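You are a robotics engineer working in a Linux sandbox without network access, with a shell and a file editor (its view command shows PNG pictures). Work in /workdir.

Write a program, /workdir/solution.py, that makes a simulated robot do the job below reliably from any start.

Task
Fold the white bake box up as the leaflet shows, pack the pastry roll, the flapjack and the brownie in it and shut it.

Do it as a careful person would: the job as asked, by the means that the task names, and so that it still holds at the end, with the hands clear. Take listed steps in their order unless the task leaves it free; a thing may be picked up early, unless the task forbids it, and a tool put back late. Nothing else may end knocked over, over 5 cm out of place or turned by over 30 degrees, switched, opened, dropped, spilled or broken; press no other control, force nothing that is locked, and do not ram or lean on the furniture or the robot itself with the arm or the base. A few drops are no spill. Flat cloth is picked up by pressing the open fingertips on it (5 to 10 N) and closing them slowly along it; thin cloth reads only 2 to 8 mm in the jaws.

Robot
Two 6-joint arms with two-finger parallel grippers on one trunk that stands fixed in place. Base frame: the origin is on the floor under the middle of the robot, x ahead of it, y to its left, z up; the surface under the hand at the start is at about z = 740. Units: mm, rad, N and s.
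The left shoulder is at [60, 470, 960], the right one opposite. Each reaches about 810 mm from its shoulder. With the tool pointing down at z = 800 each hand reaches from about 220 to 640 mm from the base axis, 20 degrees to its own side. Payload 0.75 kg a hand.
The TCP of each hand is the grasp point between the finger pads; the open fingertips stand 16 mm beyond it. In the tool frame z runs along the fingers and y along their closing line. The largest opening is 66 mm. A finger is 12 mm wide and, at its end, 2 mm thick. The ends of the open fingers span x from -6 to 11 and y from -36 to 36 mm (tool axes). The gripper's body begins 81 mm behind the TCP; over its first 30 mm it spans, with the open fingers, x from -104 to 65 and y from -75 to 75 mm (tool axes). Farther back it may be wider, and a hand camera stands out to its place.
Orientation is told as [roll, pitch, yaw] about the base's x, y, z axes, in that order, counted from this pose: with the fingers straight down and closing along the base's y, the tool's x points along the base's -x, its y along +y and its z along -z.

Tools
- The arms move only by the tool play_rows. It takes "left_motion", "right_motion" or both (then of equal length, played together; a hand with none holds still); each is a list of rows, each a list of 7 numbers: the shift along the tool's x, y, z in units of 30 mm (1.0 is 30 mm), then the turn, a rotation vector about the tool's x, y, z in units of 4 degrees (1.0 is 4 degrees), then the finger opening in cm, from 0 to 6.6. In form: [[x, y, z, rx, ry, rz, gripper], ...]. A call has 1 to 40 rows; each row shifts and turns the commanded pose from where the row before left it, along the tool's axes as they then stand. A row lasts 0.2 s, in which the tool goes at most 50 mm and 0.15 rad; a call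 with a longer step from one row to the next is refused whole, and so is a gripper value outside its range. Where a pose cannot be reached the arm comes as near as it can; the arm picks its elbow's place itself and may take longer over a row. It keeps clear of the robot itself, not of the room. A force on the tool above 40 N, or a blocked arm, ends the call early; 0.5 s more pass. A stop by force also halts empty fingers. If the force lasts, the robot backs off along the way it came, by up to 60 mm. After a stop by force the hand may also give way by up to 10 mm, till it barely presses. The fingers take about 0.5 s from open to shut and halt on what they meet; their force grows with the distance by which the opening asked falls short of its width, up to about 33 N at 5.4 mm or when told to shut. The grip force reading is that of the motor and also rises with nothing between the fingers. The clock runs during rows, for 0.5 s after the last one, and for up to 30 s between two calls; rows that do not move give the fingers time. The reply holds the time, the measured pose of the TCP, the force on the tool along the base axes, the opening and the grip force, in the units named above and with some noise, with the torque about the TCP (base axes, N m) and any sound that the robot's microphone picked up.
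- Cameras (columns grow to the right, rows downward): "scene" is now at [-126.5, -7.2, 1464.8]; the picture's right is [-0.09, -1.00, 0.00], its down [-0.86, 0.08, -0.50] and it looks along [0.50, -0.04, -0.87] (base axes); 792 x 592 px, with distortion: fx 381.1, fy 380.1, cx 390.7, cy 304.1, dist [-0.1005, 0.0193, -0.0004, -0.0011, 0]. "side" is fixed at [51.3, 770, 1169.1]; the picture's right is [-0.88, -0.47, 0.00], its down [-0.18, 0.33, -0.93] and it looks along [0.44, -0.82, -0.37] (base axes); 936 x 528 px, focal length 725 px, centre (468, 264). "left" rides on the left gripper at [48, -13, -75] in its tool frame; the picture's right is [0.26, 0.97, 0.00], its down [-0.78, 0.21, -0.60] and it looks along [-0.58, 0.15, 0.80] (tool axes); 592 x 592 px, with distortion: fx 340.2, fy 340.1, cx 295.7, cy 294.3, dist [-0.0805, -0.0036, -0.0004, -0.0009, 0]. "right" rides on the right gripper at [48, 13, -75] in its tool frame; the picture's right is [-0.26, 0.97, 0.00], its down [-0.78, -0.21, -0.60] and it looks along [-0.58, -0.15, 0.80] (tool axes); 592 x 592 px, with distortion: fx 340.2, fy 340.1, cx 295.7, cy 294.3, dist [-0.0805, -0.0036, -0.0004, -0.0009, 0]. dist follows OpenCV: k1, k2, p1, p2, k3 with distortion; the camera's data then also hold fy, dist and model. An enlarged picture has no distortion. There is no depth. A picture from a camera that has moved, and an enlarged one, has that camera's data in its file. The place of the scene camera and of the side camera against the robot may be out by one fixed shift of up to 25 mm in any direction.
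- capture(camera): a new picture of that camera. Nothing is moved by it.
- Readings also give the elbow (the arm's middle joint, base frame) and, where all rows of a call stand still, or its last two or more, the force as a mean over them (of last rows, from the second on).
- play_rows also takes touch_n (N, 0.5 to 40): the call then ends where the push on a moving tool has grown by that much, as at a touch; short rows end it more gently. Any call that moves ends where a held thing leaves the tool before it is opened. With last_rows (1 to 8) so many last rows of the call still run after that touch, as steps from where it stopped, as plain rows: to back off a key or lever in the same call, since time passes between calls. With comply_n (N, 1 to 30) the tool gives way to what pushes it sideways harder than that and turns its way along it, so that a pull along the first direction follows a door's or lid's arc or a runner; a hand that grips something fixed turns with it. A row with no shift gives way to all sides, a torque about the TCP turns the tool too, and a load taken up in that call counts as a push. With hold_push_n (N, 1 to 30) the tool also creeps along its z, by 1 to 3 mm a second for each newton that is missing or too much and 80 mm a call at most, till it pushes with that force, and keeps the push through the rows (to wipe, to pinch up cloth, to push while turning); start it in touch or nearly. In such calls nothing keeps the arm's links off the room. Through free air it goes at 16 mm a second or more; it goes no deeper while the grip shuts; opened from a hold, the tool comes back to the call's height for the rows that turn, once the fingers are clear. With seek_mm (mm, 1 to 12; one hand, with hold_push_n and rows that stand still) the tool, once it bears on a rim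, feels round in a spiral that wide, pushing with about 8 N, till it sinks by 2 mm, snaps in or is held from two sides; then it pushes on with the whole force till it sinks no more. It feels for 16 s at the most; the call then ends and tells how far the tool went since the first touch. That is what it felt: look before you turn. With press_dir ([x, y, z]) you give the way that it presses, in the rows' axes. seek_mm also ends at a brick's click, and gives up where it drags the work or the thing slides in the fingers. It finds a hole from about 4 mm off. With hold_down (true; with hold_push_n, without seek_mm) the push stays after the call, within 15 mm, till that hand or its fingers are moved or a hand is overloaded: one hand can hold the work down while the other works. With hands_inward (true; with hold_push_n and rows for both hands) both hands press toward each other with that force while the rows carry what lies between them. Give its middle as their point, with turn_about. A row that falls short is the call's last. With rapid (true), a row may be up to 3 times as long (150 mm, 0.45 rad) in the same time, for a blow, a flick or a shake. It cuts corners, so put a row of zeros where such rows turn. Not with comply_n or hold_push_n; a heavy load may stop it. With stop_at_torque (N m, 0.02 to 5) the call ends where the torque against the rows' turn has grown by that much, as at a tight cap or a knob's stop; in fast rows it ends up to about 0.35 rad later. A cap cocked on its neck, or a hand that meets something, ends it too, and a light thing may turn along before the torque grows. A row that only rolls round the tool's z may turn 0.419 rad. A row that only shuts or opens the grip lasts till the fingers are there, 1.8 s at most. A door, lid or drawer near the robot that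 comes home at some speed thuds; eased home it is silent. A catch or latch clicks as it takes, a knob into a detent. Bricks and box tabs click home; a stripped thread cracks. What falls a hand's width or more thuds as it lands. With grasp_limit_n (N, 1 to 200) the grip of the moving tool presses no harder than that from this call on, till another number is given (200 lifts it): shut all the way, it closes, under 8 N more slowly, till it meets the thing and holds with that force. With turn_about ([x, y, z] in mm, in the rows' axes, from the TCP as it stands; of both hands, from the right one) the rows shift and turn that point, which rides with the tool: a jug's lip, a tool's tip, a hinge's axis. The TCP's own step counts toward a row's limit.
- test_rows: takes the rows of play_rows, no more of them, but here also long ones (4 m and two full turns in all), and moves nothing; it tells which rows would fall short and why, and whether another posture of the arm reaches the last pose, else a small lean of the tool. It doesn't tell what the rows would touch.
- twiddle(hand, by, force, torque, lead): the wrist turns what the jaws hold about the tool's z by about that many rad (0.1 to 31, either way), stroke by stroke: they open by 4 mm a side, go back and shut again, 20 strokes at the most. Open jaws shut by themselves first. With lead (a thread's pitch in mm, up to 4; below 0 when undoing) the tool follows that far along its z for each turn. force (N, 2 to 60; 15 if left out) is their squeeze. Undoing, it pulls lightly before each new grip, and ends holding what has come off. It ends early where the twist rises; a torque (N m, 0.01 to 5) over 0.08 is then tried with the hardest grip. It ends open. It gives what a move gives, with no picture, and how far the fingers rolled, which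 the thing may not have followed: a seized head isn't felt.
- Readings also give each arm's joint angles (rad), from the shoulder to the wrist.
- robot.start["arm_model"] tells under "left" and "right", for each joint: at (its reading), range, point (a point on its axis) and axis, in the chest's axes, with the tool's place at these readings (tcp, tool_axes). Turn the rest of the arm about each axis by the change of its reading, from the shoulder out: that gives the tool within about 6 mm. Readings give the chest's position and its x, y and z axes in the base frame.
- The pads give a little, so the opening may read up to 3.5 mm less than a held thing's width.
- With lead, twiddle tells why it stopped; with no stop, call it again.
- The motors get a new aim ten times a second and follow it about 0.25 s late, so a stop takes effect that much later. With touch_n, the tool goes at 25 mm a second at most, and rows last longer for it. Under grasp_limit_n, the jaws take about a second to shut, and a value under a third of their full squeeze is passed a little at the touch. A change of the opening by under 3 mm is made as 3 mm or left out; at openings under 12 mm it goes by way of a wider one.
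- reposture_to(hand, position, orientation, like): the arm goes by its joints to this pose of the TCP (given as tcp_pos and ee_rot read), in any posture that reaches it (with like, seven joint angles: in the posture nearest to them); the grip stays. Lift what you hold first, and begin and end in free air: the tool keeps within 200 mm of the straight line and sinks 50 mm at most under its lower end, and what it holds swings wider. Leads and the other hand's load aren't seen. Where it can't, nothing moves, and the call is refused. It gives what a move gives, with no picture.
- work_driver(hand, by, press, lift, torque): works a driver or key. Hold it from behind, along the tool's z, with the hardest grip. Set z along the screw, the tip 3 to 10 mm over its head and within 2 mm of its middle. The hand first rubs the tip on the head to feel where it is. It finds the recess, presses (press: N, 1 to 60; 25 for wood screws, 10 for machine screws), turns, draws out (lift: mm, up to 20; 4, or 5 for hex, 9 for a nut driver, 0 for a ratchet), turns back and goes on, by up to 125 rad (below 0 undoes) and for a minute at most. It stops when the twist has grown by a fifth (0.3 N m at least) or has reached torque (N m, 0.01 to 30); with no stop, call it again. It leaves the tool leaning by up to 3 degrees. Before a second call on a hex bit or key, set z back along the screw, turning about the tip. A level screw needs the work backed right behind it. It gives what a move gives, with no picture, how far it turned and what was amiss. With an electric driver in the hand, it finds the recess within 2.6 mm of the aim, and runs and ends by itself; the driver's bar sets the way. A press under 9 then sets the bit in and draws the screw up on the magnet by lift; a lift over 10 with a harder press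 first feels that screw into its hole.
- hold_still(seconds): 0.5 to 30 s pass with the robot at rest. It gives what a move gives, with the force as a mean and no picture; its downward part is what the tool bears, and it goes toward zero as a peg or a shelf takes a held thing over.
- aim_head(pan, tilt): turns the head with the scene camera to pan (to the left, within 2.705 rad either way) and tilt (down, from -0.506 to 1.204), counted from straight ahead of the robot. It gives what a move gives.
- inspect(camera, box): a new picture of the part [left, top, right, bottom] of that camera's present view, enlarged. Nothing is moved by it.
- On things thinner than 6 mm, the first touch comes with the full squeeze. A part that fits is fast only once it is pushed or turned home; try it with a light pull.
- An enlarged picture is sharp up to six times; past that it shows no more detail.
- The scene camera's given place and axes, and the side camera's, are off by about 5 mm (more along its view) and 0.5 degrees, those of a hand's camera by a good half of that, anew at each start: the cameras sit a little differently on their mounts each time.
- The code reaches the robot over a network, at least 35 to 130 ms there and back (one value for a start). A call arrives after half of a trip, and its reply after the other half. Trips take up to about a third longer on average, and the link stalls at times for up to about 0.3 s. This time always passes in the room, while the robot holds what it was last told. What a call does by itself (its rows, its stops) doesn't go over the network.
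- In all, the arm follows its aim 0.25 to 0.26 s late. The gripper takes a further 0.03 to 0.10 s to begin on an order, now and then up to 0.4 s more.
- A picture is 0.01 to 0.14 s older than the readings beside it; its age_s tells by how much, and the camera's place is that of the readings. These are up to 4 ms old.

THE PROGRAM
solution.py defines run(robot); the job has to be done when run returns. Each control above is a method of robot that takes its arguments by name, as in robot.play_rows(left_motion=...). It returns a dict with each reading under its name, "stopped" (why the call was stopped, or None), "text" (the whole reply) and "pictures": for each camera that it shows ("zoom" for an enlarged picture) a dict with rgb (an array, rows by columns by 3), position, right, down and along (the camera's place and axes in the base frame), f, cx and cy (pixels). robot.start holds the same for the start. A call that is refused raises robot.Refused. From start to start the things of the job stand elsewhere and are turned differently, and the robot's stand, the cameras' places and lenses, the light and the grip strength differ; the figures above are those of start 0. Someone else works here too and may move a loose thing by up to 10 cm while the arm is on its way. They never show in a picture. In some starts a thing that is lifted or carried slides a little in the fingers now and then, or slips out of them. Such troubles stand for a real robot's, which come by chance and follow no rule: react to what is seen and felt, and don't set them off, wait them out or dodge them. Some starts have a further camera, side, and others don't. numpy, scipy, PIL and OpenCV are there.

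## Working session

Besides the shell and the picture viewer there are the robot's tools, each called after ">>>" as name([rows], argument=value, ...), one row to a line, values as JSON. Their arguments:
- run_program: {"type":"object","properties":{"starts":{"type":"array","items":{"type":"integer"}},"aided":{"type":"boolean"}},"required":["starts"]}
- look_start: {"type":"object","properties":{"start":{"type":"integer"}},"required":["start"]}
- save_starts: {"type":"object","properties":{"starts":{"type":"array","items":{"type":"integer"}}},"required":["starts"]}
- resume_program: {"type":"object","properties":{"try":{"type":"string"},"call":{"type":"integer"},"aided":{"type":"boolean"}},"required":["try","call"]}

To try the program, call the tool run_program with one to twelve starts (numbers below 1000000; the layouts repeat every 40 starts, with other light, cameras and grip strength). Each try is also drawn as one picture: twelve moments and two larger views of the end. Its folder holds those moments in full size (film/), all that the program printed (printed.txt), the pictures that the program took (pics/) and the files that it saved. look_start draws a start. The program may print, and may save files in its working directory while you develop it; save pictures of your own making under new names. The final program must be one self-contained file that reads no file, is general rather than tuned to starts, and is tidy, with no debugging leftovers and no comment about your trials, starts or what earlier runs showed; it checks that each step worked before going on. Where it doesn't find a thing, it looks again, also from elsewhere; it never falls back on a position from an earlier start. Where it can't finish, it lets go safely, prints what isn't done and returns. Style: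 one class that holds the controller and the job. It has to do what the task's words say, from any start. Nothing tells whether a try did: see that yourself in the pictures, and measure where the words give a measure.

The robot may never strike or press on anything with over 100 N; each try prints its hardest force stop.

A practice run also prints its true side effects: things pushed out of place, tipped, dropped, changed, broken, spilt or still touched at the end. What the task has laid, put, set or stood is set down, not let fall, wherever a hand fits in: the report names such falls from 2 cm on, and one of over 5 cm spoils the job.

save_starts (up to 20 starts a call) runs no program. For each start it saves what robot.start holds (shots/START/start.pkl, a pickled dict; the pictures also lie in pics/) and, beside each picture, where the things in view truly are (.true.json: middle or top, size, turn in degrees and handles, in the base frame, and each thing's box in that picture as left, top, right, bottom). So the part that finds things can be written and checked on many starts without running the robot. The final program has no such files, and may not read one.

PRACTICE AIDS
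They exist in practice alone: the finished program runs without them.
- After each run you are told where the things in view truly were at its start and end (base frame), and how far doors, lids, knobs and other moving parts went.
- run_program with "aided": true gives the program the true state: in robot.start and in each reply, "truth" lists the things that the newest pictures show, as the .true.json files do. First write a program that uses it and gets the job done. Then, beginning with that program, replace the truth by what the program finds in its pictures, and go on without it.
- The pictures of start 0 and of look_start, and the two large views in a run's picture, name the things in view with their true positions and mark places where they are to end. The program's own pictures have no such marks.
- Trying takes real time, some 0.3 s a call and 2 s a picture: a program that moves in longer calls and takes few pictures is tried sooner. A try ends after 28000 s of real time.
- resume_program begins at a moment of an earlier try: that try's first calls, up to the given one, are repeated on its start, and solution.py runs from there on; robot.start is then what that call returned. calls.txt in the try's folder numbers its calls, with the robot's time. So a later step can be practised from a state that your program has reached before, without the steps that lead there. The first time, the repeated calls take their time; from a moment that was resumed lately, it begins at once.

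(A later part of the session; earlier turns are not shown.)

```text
start 185: the program ran to its end; ended at 2332 s after 1033 calls; force stops 0; side effects: none; picture: runs/093_start185/film.png
truly, at the start (base frame, mm): white bake box middle [492.0, -261.0, 741.0], turned -153.0 degrees; pastry roll middle [656.0, 132.0, 758.0], turned -103.0 degrees; white bake box inside top [493.0, -262.0, 743.0], turned -153.0 degrees; flapjack middle [584.0, 154.0, 755.0], turned -112.0 degrees; brownie middle [509.0, 176.0, 756.0], turned -99.0 degrees; white bake box right front ear middle [342.0, -224.0, 741.0], turned to -0.0 degrees (shut 90.0, open 0.0); white bake box inner wall middle [421.0, -120.0, 741.0], turned to -0.0 degrees (shut 90.0, open 0.0); white bake box wall top middle [434.0, -146.0, 741.0], turned to -0.0 degrees (shut 90.0, open 0.0); white bake box front wall middle [447.0, -171.0, 741.0], turned to -0.0 degrees (shut 90.0, open 0.0); white bake box right side middle [387.0, -313.0, 741.0], turned to 0.0 degrees (shut 90.0, open 0.0); baking sheet middle [584.0, 154.0, 744.0], turned -107.0 degrees; white bake box left front ear middle [552.0, -119.0, 741.0], turned to -0.0 degrees (shut 90.0, open 0.0); white bake box right back ear middle [432.0, -402.0, 741.0], turned to 0.0 degrees (shut 90.0, open 0.0); white bake box left side middle [597.0, -208.0, 741.0], turned to 0.0 degrees (shut 90.0, open 0.0); white bake box back wall middle [537.0, -350.0, 741.0], turned to -0.0 degrees (shut 90.0, open 0.0)
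truly, at the end (base frame, mm): white bake box middle [362.0, -135.0, 741.0], turned -162.0 degrees; pastry roll middle [308.0, -162.0, 757.0], turned -66.0 degrees; white bake box inside top [363.0, -137.0, 743.0], turned -162.0 degrees; flapjack middle [417.0, -121.0, 754.0], turned -76.0 degrees; brownie middle [368.0, -150.0, 755.0], turned -162.0 degrees; orange t-shirt middle [634.0, 454.0, 775.0], its own corners (two of the hem, then the upper outer ends) [[694.0, 478.0, 741.0], [643.0, 431.0, 741.0], [528.0, 465.0, 741.0], [610.0, 493.0, 741.0]], the middle of its top edge [618.0, 475.0, 817.0], 17% lying open; white bake box right back ear middle [324.0, -222.0, 767.0], turned to 89.5 degrees (shut 90.0, open 0.0); white bake box back wall middle [386.0, -207.0, 767.0], turned to 87.5 degrees (shut 90.0, open 0.0); white bake box right lid wing middle [281.0, -166.0, 773.0], turned to 89.2 degrees (shut 90.0, open 0.0); white bake box right side middle [275.0, -164.0, 767.0], turned to 89.3 degrees (shut 90.0, open 0.0); white bake box left back ear middle [445.0, -183.0, 767.0], turned to 89.5 degrees (shut 90.0, open 0.0)
truly, parts that move: white bake box right front ear turns from 90 (shut) to 0 (open) degrees: -0 at the start, -4 to 145.2 on the way, 89.6 at the end; white bake box inner wall turns from 90 (shut) to 0 (open) degrees: -0 at the start, -1.2 to 109.9 on the way, 91.7 at the end; white bake box wall top turns from 90 (shut) to 0 (open) degrees: -0 at the start, -0.5 to 89.3 on the way, 87.5 at the end; white bake box front wall turns from 90 (shut) to 0 (open) degrees: -0 at the start, -0.6 to 100.7 on the way, 89.4 at the end; white bake box right side turns from 90 (shut) to 0 (open) degrees: 0 at the start, 0 to 134.5 on the way, 89.3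 at the end; white bake box left front ear turns from 90 (shut) to 0 (open) degrees: -0 at the start, -2.3 to 140.1 on the way, 89.6 at the end; white bake box right back ear turns from 90 (shut) to 0 (open) degrees: 0 at the start, -1.7 to 152.5 on the way, 89.5 at the end; white bake box left side turns from 90 (shut) to 0 (open) degrees: 0 at the start, 0 to 135.5 on the way, 89.3 at the end
done: find the flat box
done: measure the right arm
done: draw the box near
done: fold up the nearer side
done: turn the box square
done: measure both arms
done: fold up the other side
done: fold in the right ears
done: fold in the left ears
done: raise the front wall
done: lock the front wall
done: fold the right wing
done: fold the left wing
done: fold the flap
done: raise the back wall
done: pack the pastry roll
done: pack the flapjack
done: pack the brownie
done: shut the lid

start 146: the program ran to its end; ended at 2148 s after 952 calls; force stops 0; side effects: none; picture: runs/093_start146/film.png
truly, at the start (base frame, mm): white bake box middle [441.0, -85.0, 741.0], turned 145.0 degrees; pastry roll middle [388.0, 193.0, 758.0], turned 113.0 degrees; white bake box inside top [440.0, -87.0, 743.0], turned 145.0 degrees; flapjack middle [459.0, 218.0, 755.0], turned 104.0 degrees; brownie middle [532.0, 243.0, 756.0], turned 117.0 degrees; white bake box right back ear middle [288.0, -101.0, 741.0], turned to 0.0 degrees (shut 90.0, open 0.0); white bake box back wall middle [384.0, -168.0, 741.0], turned to -0.0 degrees (shut 90.0, open 0.0); white bake box right side middle [345.0, -19.0, 741.0], turned to 0.0 degrees (shut 90.0, open 0.0); white bake box right lid wing middle [241.0, -187.0, 741.0], turned to 0.0 degrees (shut 90.0, open 0.0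); white bake box lid middle [331.0, -245.0, 741.0], turned to 0.0 degrees (shut 90.0, open 0.0); white bake box right front ear middle [402.0, 63.0, 741.0], turned to -0.0 degrees (shut 90.0, open 0.0); white bake box front wall middle [498.0, -3.0, 741.0], turned to -0.0 degrees (shut 90.0, open 0.0); white bake box left back ear middle [481.0, -234.0, 741.0], turned to 0.0 degrees (shut 90.0, open 0.0); baking sheet middle [459.0, 218.0, 744.0], turned 109.0 degrees; white bake box left side middle [537.0, -152.0, 741.0], turned to 0.0 degrees (shut 90.0, open 0.0); white bake box wall top middle [514.0, 20.0, 741.0], turned to -0.0 degrees (shut 90.0, open 0.0)
truly, at the end (base frame, mm): white bake box middle [354.0, -144.0, 741.0], turned -162.0 degrees; pastry roll middle [301.0, -164.0, 757.0], turned 111.0 degrees; white bake box inside top [355.0, -146.0, 743.0], turned -162.0 degrees; flapjack middle [409.0, -131.0, 754.0], turned 106.0 degrees; brownie middle [360.0, -159.0, 755.0], turned 107.0 degrees; orange t-shirt middle [584.0, 554.0, 775.0], its own corners (two of the hem, then the upper outer ends) [[644.0, 578.0, 741.0], [593.0, 531.0, 741.0], [478.0, 565.0, 741.0], [560.0, 593.0, 741.0]], the middle of its top edge [568.0, 575.0, 817.0], 17% lying open; lens cloth middle [537.0, -776.0, 756.0], its own corners [[509.0, -702.0, 741.0], [517.0, -783.0, 741.0], [601.0, -892.0, 741.0], [479.0, -802.0, 741.0]], 24% lying open; baking sheet middle [459.0, 218.0, 744.0], turned 109.0 degrees; white bake box right back ear middle [315.0, -231.0, 767.0], turned to 89.4 degrees (shut 90.0, open 0.0); white bake box back wall middle [377.0, -216.0, 767.0], turned to 87.6 degrees (shut 90.0, open 0.0); white bake box right lid wing middle [272.0, -174.0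, 774.0], turned to 89.9 degrees (shut 90.0, open 0.0); white bake box right side middle [267.0, -172.0, 767.0], turned to 89.2 degrees (shut 90.0, open 0.0); white bake box left back ear middle [436.0, -192.0, 767.0], turned to 89.4 degrees (shut 90.0, open 0.0)
truly, parts that move: white bake box right back ear turns from 90 (shut) to 0 (open) degrees: 0 at the start, -10.5 to 152.2 on the way, 89.4 at the end; white bake box back wall turns from 90 (shut) to 0 (open) degrees: -0 at the start, -0.9 to 90.5 on the way, 87.6 at the end; white bake box right side turns from 90 (shut) to 0 (open) degrees: 0 at the start, 0 to 141.1 on the way, 89.2 at the end; white bake box right lid wing turns from 90 (shut) to 0 (open) degrees: 0 at the start, 0 to 152.6 on the way, 89.9 at the end; white bake box lid turns from 90 (shut) to 0 (open) degrees: 0 at the start, -0.3 to 91.5 on the way, 91.5 at the end; white bake box right front ear turns from 90 (shut) to 0 (open) degrees: -0 at the start, -10.2 to 140.8 on the way, 89.6 at the end; white bake box front wall turns from 90 (shut) to 0 (open) degrees: -0 at the start, -2.4 to 93.7 on the way, 89.4 at the end; white bake box left back ear turns from 90 (shut) to 0 (open) degrees: 0 at the start, -11.3 to 151.9 on the way, 89.4 at the end
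done: find the flat box
done: measure the right arm
done: draw the box near
done: fold up the nearer side
done: turn the box square
done: measure both arms
done: fold up the other side
done: fold in the right ears
done: fold in the left ears
done: raise the front wall
done: lock the front wall
done: fold the right wing
done: fold the left wing
done: fold the flap
done: raise the back wall
done: pack the pastry roll
done: pack the flapjack
done: pack the brownie
done: shut the lid
```

```bash
cd /workdir; cmp solution.py dev/final_093.py && echo same; ls runs | tail -15; ls runs/093_start142 runs/093_start142/pics | head -120; cat runs/093_start142/printed.txt
```

```text
same
092_start132
092_start133
092_start134
093_start135
093_start136
093_start137
093_start138
093_start139
093_start140
093_start141
093_start142
093_start143
093_start144
093_start146
093_start185
runs/093_start142:
calls.txt
film
film.png
pics
printed.txt
solution.py

runs/093_start142/pics:
000_left.json
000_left.png
000_right.json
000_right.png
000_scene.json
000_scene.png
000_side.json
000_side.png
015_scene.json
015_scene.png
016_zoom.json
016_zoom.png
017_zoom.json
017_zoom.png
025_right.json
025_right.png
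029_right.json
029_right.png
033_right.json
033_right.png
040_right.json
040_right.png
044_right.json
044_right.png
048_right.json
048_right.png
054_zoom.json
054_zoom.png
058_zoom.json
058_zoom.png
059_right.json
059_right.png
073_zoom.json
073_zoom.png
077_zoom.json
077_zoom.png
078_right.json
078_right.png
097_zoom.json
097_zoom.png
098_right.json
098_right.png
117_zoom.json
117_zoom.png
118_right.json
118_right.png
132_zoom.json
132_zoom.png
133_right.json
133_right.png
136_zoom.json
136_zoom.png
137_right.json
137_right.png
148_zoom.json
148_zoom.png
149_zoom.json
149_zoom.png
154_right.json
154_right.png
157_right.json
157_right.png
162_right.json
162_right.png
167_right.json
167_right.png
172_right.json
172_right.png
176_right.json
176_right.png
188_left.json
188_left.png
193_left.json
193_left.png
200_left.json
200_left.png
206_left.json
206_left.png
210_left.json
210_left.png
214_left.json
214_left.png
220_zoom.json
220_zoom.png
223_zoom.json
223_zoom.png
224_right.json
224_right.png
234_zoom.json
234_zoom.png
237_zoom.json
237_zoom.png
238_right.json
238_right.png
254_zoom.json
254_zoom.png
255_right.json
255_right.png
274_zoom.json
274_zoom.png
275_right.json
275_right.png
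291_zoom.json
291_zoom.png
292_right.json
292_right.png
305_zoom.json
305_zoom.png
306_right.json
306_right.png
310_zoom.json
done: find the flat box
done: measure the right arm
done: draw the box near
done: fold up the nearer side
done: turn the box square
done: measure both arms
done: fold up the other side
done: fold in the right ears
done: fold in the left ears
done: raise the front wall
done: lock the front wall
done: fold the right wing
done: fold the left wing
done: fold the flap
done: raise the back wall
done: pack the pastry roll
trying again, as stopped in row 18 (left hand): the held thing left the tool; the commanded pose is now the measured one
done: pack the flapjack
done: pack the brownie
done: shut the lid
```

View /workdir/runs/093_start142/film.png

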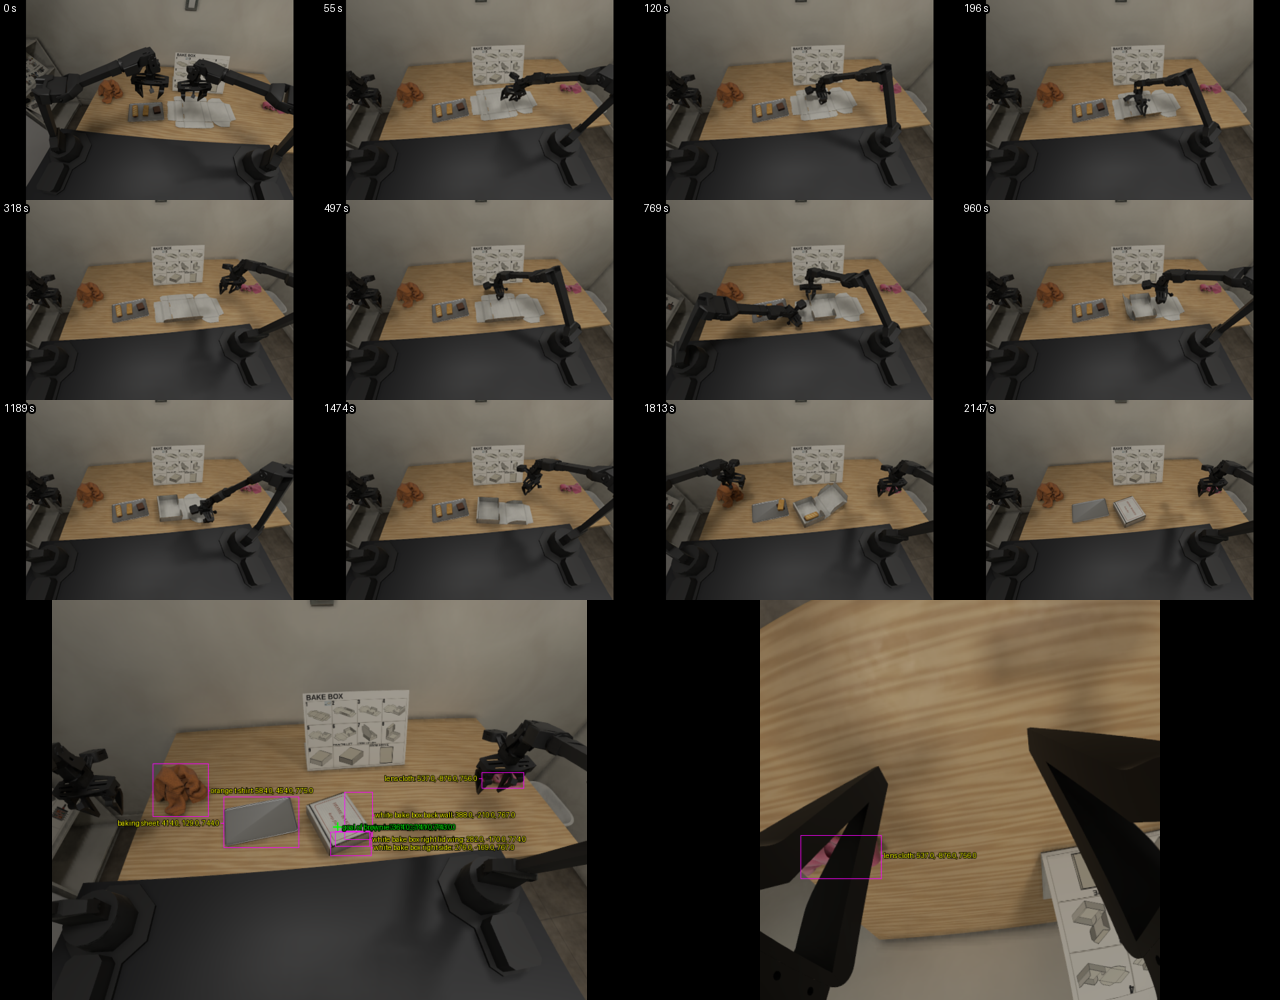

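```bash
cd /workdir; ls runs/093_start142/pics | grep png | tail -42 | tr '\n' ' '; echo; cat dev/mont.py; grep -n "left the tool" runs/093_start142/calls.txt | head; wc -l runs/093_start142/calls.txt; sed -n 880,900p runs/093_start142/calls.txt | cut -c1-200
```

```text
679_right.png 692_zoom.png 693_right.png 708_zoom.png 709_right.png 712_zoom.png 713_right.png 723_zoom.png 725_zoom.png 726_right.png 742_zoom.png 743_right.png 759_zoom.png 760_right.png 773_zoom.png 774_right.png 778_zoom.png 779_right.png 788_zoom.png 797_zoom.png 816_zoom.png 817_zoom.png 822_left.png 842_zoom.png 843_zoom.png 844_zoom.png 850_left.png 868_zoom.png 869_zoom.png 874_left.png 886_zoom.png 887_zoom.png 891_left.png 911_zoom.png 912_zoom.png 913_zoom.png 914_zoom.png 932_left.png 952_zoom.png 953_zoom.png 998_zoom.png 999_zoom.png 
import glob,re,cv2,numpy as np,sys
run,first=sys.argv[1],int(sys.argv[2]); n=int(sys.argv[3]) if len(sys.argv)>3 else 24; cols=int(sys.argv[4]) if len(sys.argv)>4 else 6
num=lambda f:int(re.findall(r'/(\d+)_',f)[-1])
fs=sorted(glob.glob(f'runs/{run}/pics/*.png'),key=num)
fs=[f for f in fs if num(f)>=first]
print([f.split('/')[-1][:-4] for f in fs])
ims=[]; w=1920//cols
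for f in fs[:n]:
    im=cv2.imread(f); im=cv2.resize(im,(w,int(w*0.85)),interpolation=cv2.INTER_AREA); cv2.putText(im,f.split('/')[-1][:-4],(4,18),0,0.6,(0,255,255),2); ims.append(im)
while len(ims)%cols: ims.append(np.zeros_like(ims[0]))
cv2.imwrite('pics/mont.png',np.vstack([np.hstack(ims[i:i+cols]) for i in range(0,len(ims),cols)]))
933 runs/093_start142/calls.txt
880 2007.3 s play_rows
881 2009.4 s play_rows
882 2010.4 s play_rows
883 2018.1 s play_rows
884 2025.6 s play_rows
885 2032.0 s play_rows
886 2032.8 s reposture_to
887 2032.8 s inspect
888 2033.1 s inspect
889 2041.0 s play_rows
890 2048.6 s play_rows
891 2051.5 s play_rows
892 2053.6 s play_rows
893 2054.6 s play_rows
894 2055.5 s play_rows
895 2056.5 s play_rows
896 2064.0 s play_rows
897 2068.5 s play_rows
898 2069.8 s play_rows
899 2070.9 s play_rows
900 2072.0 s play_rows
```

```bash
cd /workdir; grep -n "def " src/p3.py | sed -n 1,200p
```

```text
3:    def insist(self, done, act, tries=4, measure=None):
18:    def misplaced(self, target):
21:    def draw_near(self):
23:        def target():
26:        def act():
36:    def place(self, target, tolerance=12):
39:    def carry_box(self, target):
45:        def pose(flip, box=None):
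62:    def hinge(self, name):
68:    def crease(self, name, least, rest, station=None):
70:        def over(flip):
74:        def act():
98:    def pry(self, name, flip, misses):
107:        def pose(roll, width, opening=None):
110:        def load(roll):
113:        def holds():
137:    def bend(self, name, flip, peak):
141:        def pose(roll, opening=None):
166:    def stroke(self, name, flip, peak):
170:        def edge(angle):
173:        def touching(angle, most):
182:        def pose(roll, width, opening=None):
207:    def fold_other_side(self):
211:    def pin(self, point, lean=33):
217:    def fold_ear(self, name, sx, sy):
221:        def pose(angle, flip, upright=None, opening=None):
245:    def fold_ears(self, side, sx):
250:    def lift_front(self, kink):
255:        def anchor(flip):
258:        def pose(y, z, width=46):
285:    def raise_front(self):
289:    def fold_over(self):
295:        def anchor(flip):
298:        def pose(inside, roll, width):
302:        def folding(force, top, inner, along, roll, gap=0):
306:        def press_over(top, gap):
341:    def ease_pinch(self):
349:    def bear_down(self, pose, forces, enough):
351:        def on_top():
365:    def lock_front(self):
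367:        def ridge(flip, y=72, z=54):
386:    def measure_front(self):
398:    def seat_front(self):
400:        def ridge(flip, y=69.5):
403:        def firm():
410:    def fold_front(self):
416:    def raise_back(self):
418:        def pose(back, flip, opening=None):
444:    def holding(self, name, place, lean, tilt=0):
450:    def grasp(self, name, place):
464:    def handier(self, name, place, lean, tilt):
476:    def put(self, name):
513:    def slide_to(self, tip, tool):
520:    def set_down(self, tip, tool):
536:    def spread(self):
546:    def packed(self, name, neatly=True):
556:    def pack(self, name):
557:        def act():
568:    def press(self, pose, force):
573:    def sweep_lid(self, flip):
578:        def sweep(back, lid, along, lean, width=0, off=2.5):
602:    def tuck_flap(self, flip):
604:        def backing(lid):
608:        def astride(lid, flap, along=26, off=1.5):
628:    def leave_lid(self, flip):
638:    def shut_lid(self):
648:    def measure_lid(self):
653:    def press_lid(self):
655:        def level(flip):
673:    def shut(self):
674:        def raised():
677:        def act():
690:    def steps(self):
711:    def work(self):
725:def run(robot):
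```

```bash
cd /workdir; python dev/mont.py 093_start142 842 16 4; sed -n 444,567p src/p3.py
```

```text
['842_zoom', '843_zoom', '844_zoom', '850_left', '868_zoom', '869_zoom', '874_left', '886_zoom', '887_zoom', '891_left', '911_zoom', '912_zoom', '913_zoom', '914_zoom', '932_left', '952_zoom', '953_zoom', '998_zoom', '999_zoom']
    def holding(self, name, place, lean, tilt=0):
        """The left hand's pose at a bake that lies at this place: leant along it, and tilted across it."""
        tool = rz(place[2]) @ rx(tilt) @ ry(-lean) @ DOWN
        centre = np.array([*place[:2], TABLE + 4 + BAKES[name][2] / 2])
        return centre + tool[:, 2] * (BAKES[name][2] / 2 - 9 - abs(tilt) / 5) / cos(lean), tool

    def grasp(self, name, place):
        """Cost, turn, lean and tilt of the best grasp of a bake at this place; tilted or askew only for reach."""
        options = []
        for turn, lean, tilt, skew in itertools.product(range(0, 360, 90 if name == 'brownie' else 180), (30, 38, 45),
                                                        range(-24, 25, 6), range(-30, 31, 10)):
            tip, tool = self.holding(name, place + (turn + skew) * EZ, lean, tilt)
            body, q = tip + HAND_CORNERS @ tool.T, self.solve(LEFT, tip, tool)
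            if q is not None and q[1] < 1.14 and np.linalg.norm(body[-1] - SHOULDER[LEFT]) < 594:
                over_deck = (body[:, 0] < 210) & (body[:, 2] < 875)
                cost = lean / 4 + abs(tilt) + 1.5 * abs(skew) + 100 * over_deck.any() + 20 * (abs(q[5]) > 2.6)
                cost += 6 * unit(tool[:2, 2]) @ unit((SHOULDER[LEFT] - tip)[:2]) + 15 * (body[:4, 1].min() < 0)
                options.append((cost, turn + skew, lean, tilt))
        return min(options, default=(np.inf, 0, 0, 0))

    def handier(self, name, place, lean, tilt):
        """The place close by, to which a bake can be slid in this grasp, at which it is easiest to take anew."""
        away = unit((place - SHOULDER[LEFT]) * (1, 1, 0))
        options = {(0, 0): self.grasp(name, place)[0]}
        for pull, turn in itertools.product((0, 20), (-35, -20, 0, 20, 35)):
            there = place - pull * away + turn * EZ
            tip, tool = self.holding(name, there, lean, tilt)
            if (pull or turn) and self.solve(LEFT, tip - 4 * EZ, tool) is not None:
                options[pull, turn] = self.grasp(name, there)[0] + 2 + abs(turn) / 20
        pull, turn = min(options, key=options.get)
        return place - pull * away + turn * EZ

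    def put(self, name):
        """Takes a bake, with a soft grip, and sets it down in its lane of the box.

        A square-edged bake would slip from a tilted hand, so that is only slid to where a level hand can take it.
        """
        self.park(RIGHT)
        known = self.bakes[name]
        cost, turn, lean, tilt = self.grasp(name, known)
        if cost == np.inf:
            raise RuntimeError(f'the {name} is out of reach')
        place, in_box = known + turn * EZ, np.abs(self.local(placed(ZERO, known))[:2]).max() < 85
        better = self.handier(name, place, lean, tilt) if tilt and name != 'pastry roll' and not in_box else place
        tip, tool = self.holding(name, place, lean, tilt)
        back = -unit(tool[:, 2] * (1, 1, 0))
        self.travel(LEFT, (tip + 25 * back, tool, min(66, BAKES[name][1] + (12 if in_box else 22))), 85)
        self.move(LEFT, (tip + 25 * back + (60 if in_box else 42) * EZ,))
        self.settle(LEFT)
        seen, mark, _ = fit_bake(self.colour_view(LEFT), name, known, 3)
        if mark < 1.3 and not in_box:
            self.find_bakes(name)
            if np.abs(self.bakes[name] - known)[:2].max() > 5:
                return
            self.travel(LEFT, (tip, tool, min(66, BAKES[name][1] + 22)), 85)
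        elif not in_box:
            tip = tip + np.clip(seen - known, -9, 9) * (0.5, 0.5, 0)
        self.move(LEFT, (tip + 30 * EZ,), (tip,), speed=40)
        if tilt:
            self.squeeze(LEFT, BAKES[name][1] + 7, 5)
            self.move(LEFT, (tip - abs(tilt) / 5 * EZ,))
        self.squeeze(LEFT, 0, 5)
        if self.opening(LEFT) < 15:
            self.squeeze(LEFT, 60)
        elif (better != place).any():
            self.slide_to(*self.holding(name, better, lean, tilt))
        else:
            self.set_down(*self.holding(name, (*self.world(BAKES[name][5])[:2], self.box[2] - 90), lean))

    def slide_to(self, tip, tool):
        """Slides the held bake over the sheet to this pose, and lets go."""
        tip = np.r_[tip[:2], self.aim(LEFT)[2]]
        self.move(LEFT, (tip, tool), speed=25, spin=0.3)
        self.squeeze(LEFT, self.opening(LEFT) + 9)
        self.move(LEFT, (tip + 15 * EZ, None, 60), (tip + 60 * EZ,), speed=50)

    def set_down(self, tip, tool):
        """Carries the held bake to this pose and lets go so narrowly that its neighbours stay clear of the walls."""
        self.carrying = True
        self.move(LEFT, (self.aim(LEFT) + 40 * EZ,), speed=50)
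        self.rise(LEFT, 82)
        self.swing(LEFT, tip + 70 * EZ, tool)
        self.move(LEFT, (tip + 32 * EZ,), speed=50)
        self.settle(LEFT)
        if self.opening(LEFT) < 15:
            raise RuntimeError('it has slipped out of the fingers')
        self.move(LEFT, (tip,), speed=25)
        self.carrying = False
        width = self.opening(LEFT)
        self.squeeze(LEFT, width + 6)
        self.move(LEFT, (tip + 5 * EZ,), (tip + 15 * EZ, None, width + 10), (tip + 75 * EZ,), speed=50)

    def spread(self):
        """Opens the fingers between the two long bakes, to make room for the brownie."""
        tip, tool, _ = self.pose((2, -16, 12), -90, 34, 90)
        self.travel(LEFT, (tip, tool, 0), 82)
        self.move(LEFT, (tip + 25 * EZ,), speed=60)
        self.settle(LEFT)
        self.move(LEFT, (tip,), speed=30)
        self.move(LEFT, *[(None, None, opening) for opening in range(5, 54, 4)], grasp_limit_n=6)
        self.move(LEFT, (None, None, 44), (tip + 70 * EZ,), speed=60)

    def packed(self, name, neatly=True):
        """Whether a bake is seen to lie in the box, clear of the lid's wings and flap, and neatly in its lane."""
        self.find_bakes(name)
        x, y, _ = self.local(placed(ZERO, self.bakes[name]))
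        lane, askew = BAKES[name][5][0], abs(wrap(self.bakes[name][2] - self.box[2] - 90, 180))
        inside = abs(x) < 72 and -36 < y < 24
        if not neatly or name == 'brownie':
            return inside and (not neatly or abs(x) < 20)
        return inside and x * np.sign(lane) > 30 and (askew < 10 or abs(x) > 48)

    def pack(self, name):
        def act():
            self.place(FOR_PACKING, 25)
            if name == 'brownie' and not self.packed(name, False):
                self.spread()
            self.put(name)
            self.survey()

        self.insist(lambda: self.packed(name), act, 8)

    # ------------------------------------------------------------ shutting
```

View /workdir/pics/mont.png

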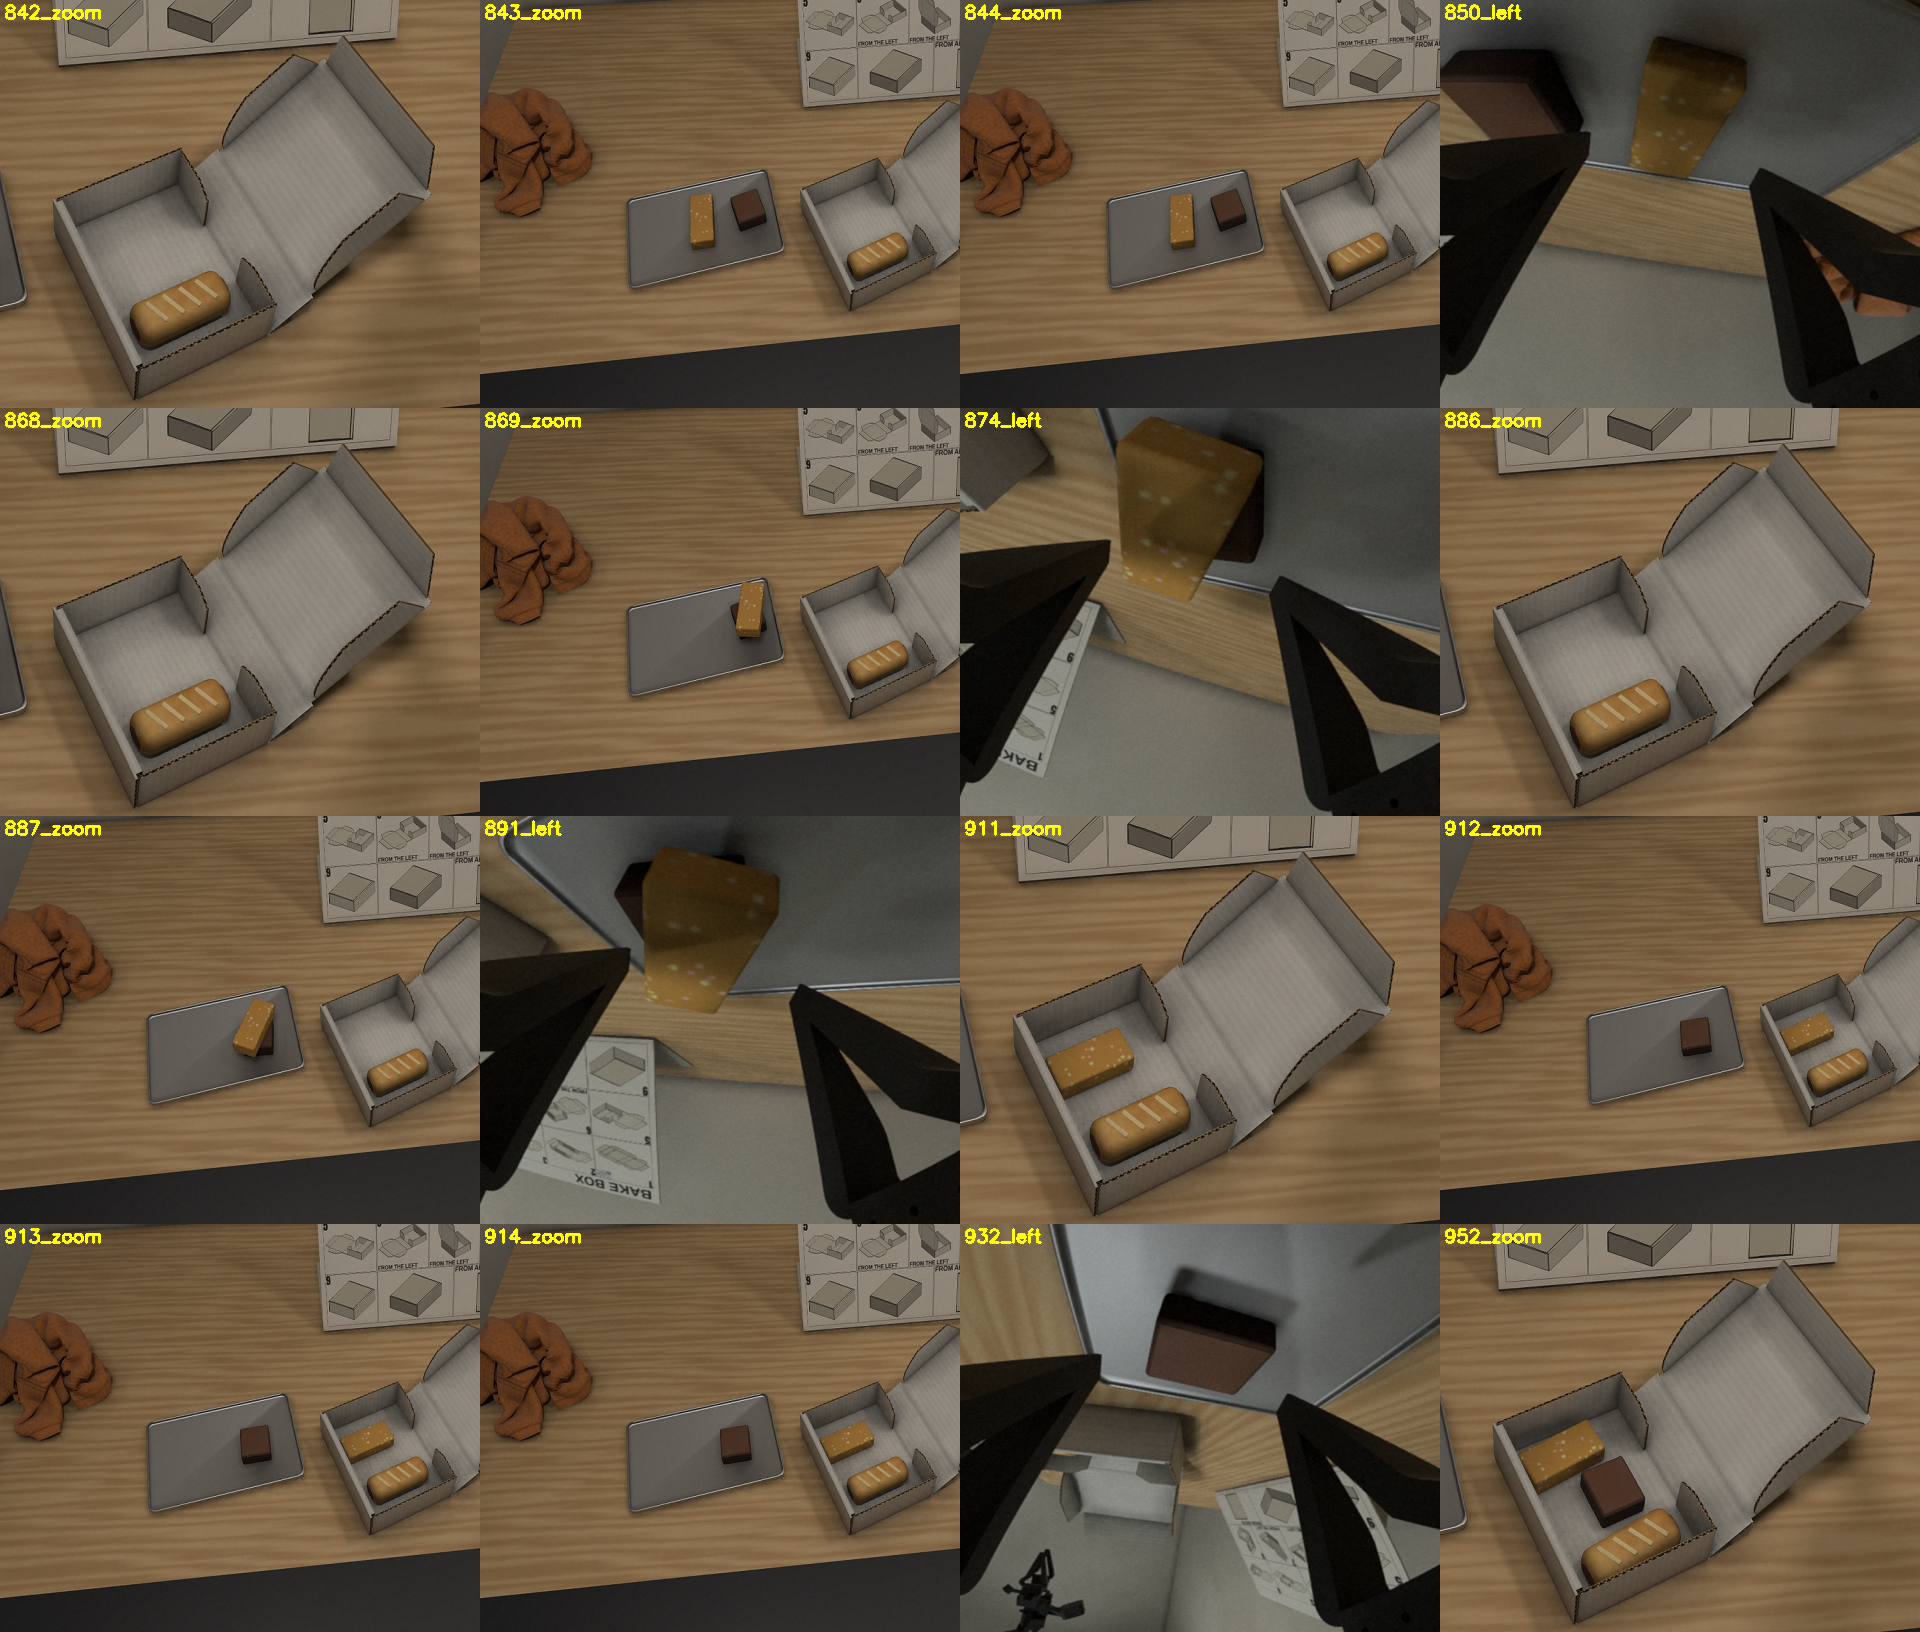

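```bash
cd /workdir; sed -n 775,860p runs/093_start142/calls.txt | cut -c1-160 | awk '{printf "%s %s %s | ", $1,$2,$4} END {print ""}'; cat runs/093_start142/pics/869_zoom.json | head -c 600; echo; cat go.sh; cat build.sh
```

```text
775 1746.7 play_rows | 776 1754.2 play_rows | 777 1761.8 play_rows | 778 1767.5 play_rows | 779 1768.3 reposture_to | 780 1768.3 inspect | 781 1768.6 inspect | 782 1769.1 inspect | 783 1777.0 play_rows | 784 1783.4 play_rows | 785 1784.3 play_rows | 786 1785.3 play_rows | 787 1786.2 play_rows | 788 1786.3 capture | 789 1788.5 play_rows | 790 1791.1 play_rows | 791 1792.4 play_rows | 792 1793.5 play_rows | 793 1799.0 play_rows | 794 1799.7 reposture_to | 795 1800.5 reposture_to | 796 1801.2 reposture_to | 797 1802.2 play_rows | 798 1803.0 reposture_to | 799 1803.9 play_rows | 800 1805.1 play_rows | 801 1812.6 play_rows | 802 1820.2 play_rows | 803 1821.6 play_rows | 804 1822.3 reposture_to | 805 1822.4 inspect | 806 1822.6 inspect | 807 1830.9 play_rows | 808 1838.1 play_rows | 809 1839.0 play_rows | 810 1840.0 play_rows | 811 1840.0 capture | 812 1842.2 play_rows | 813 1844.2 play_rows | 814 1845.0 play_rows | 815 1846.0 play_rows | 816 1847.7 play_rows | 817 1848.8 play_rows | 818 1850.8 play_rows | 819 1852.0 play_rows | 820 1859.6 play_rows | 821 1865.0 play_rows | 822 1865.8 reposture_to | 823 1865.8 inspect | 824 1866.0 inspect | 825 1874.0 play_rows | 826 1880.6 play_rows | 827 1881.5 play_rows | 828 1881.6 capture | 829 1883.8 play_rows | 830 1886.7 play_rows | 831 1888.5 play_rows | 832 1889.7 play_rows | 833 1897.3 play_rows | 834 1899.6 play_rows | 835 1901.2 play_rows | 836 1902.2 play_rows | 837 1903.1 play_rows | 838 1904.0 play_rows | 839 1906.0 play_rows | 840 1907.1 play_rows | 841 1909.3 play_rows | 842 1910.2 play_rows | 843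 1917.8 play_rows | 844 1925.4 play_rows | 845 1931.3 play_rows | 846 1932.1 reposture_to | 847 1932.2 inspect | 848 1932.4 inspect | 849 1932.8 inspect | 850 1933.4 inspect | 851 1941.4 play_rows | 852 1949.0 play_rows | 853 1954.8 play_rows | 854 1956.2 play_rows | 855 1957.2 play_rows | 856 1958.1 play_rows | 857 1959.0 play_rows | 858 1960.6 play_rows | 859 1964.0 play_rows | 860 1966.3 play_rows | 
{"position": [-114.3, -9.4, 1477.6], "right": [-0.1006, -0.9949, 0.0], "down": [-0.7804, 0.0789, -0.6203], "along": [0.6172, -0.0624, -0.7843], "f": 861.3, "cx": 563.2, "cy": 273.7, "age_s": 0.138}
#!/bin/sh
# go.sh [args of go]: dev solution
cd /workdir; ./build.sh >/dev/null || exit 1
python dev/dry.py || exit 1
printf "import sys; sys.path.insert(0,'/workdir/dev')\nfrom wrap import *\ndef run(robot):\n    go(robot$1)\n" > solution.py
#!/bin/sh
cd /workdir; cat src/p1.py src/p2.py src/p3.py > dev/final.py; python -c "import sys; sys.path.insert(0,'dev'); import final" && wc -l dev/final.py
```

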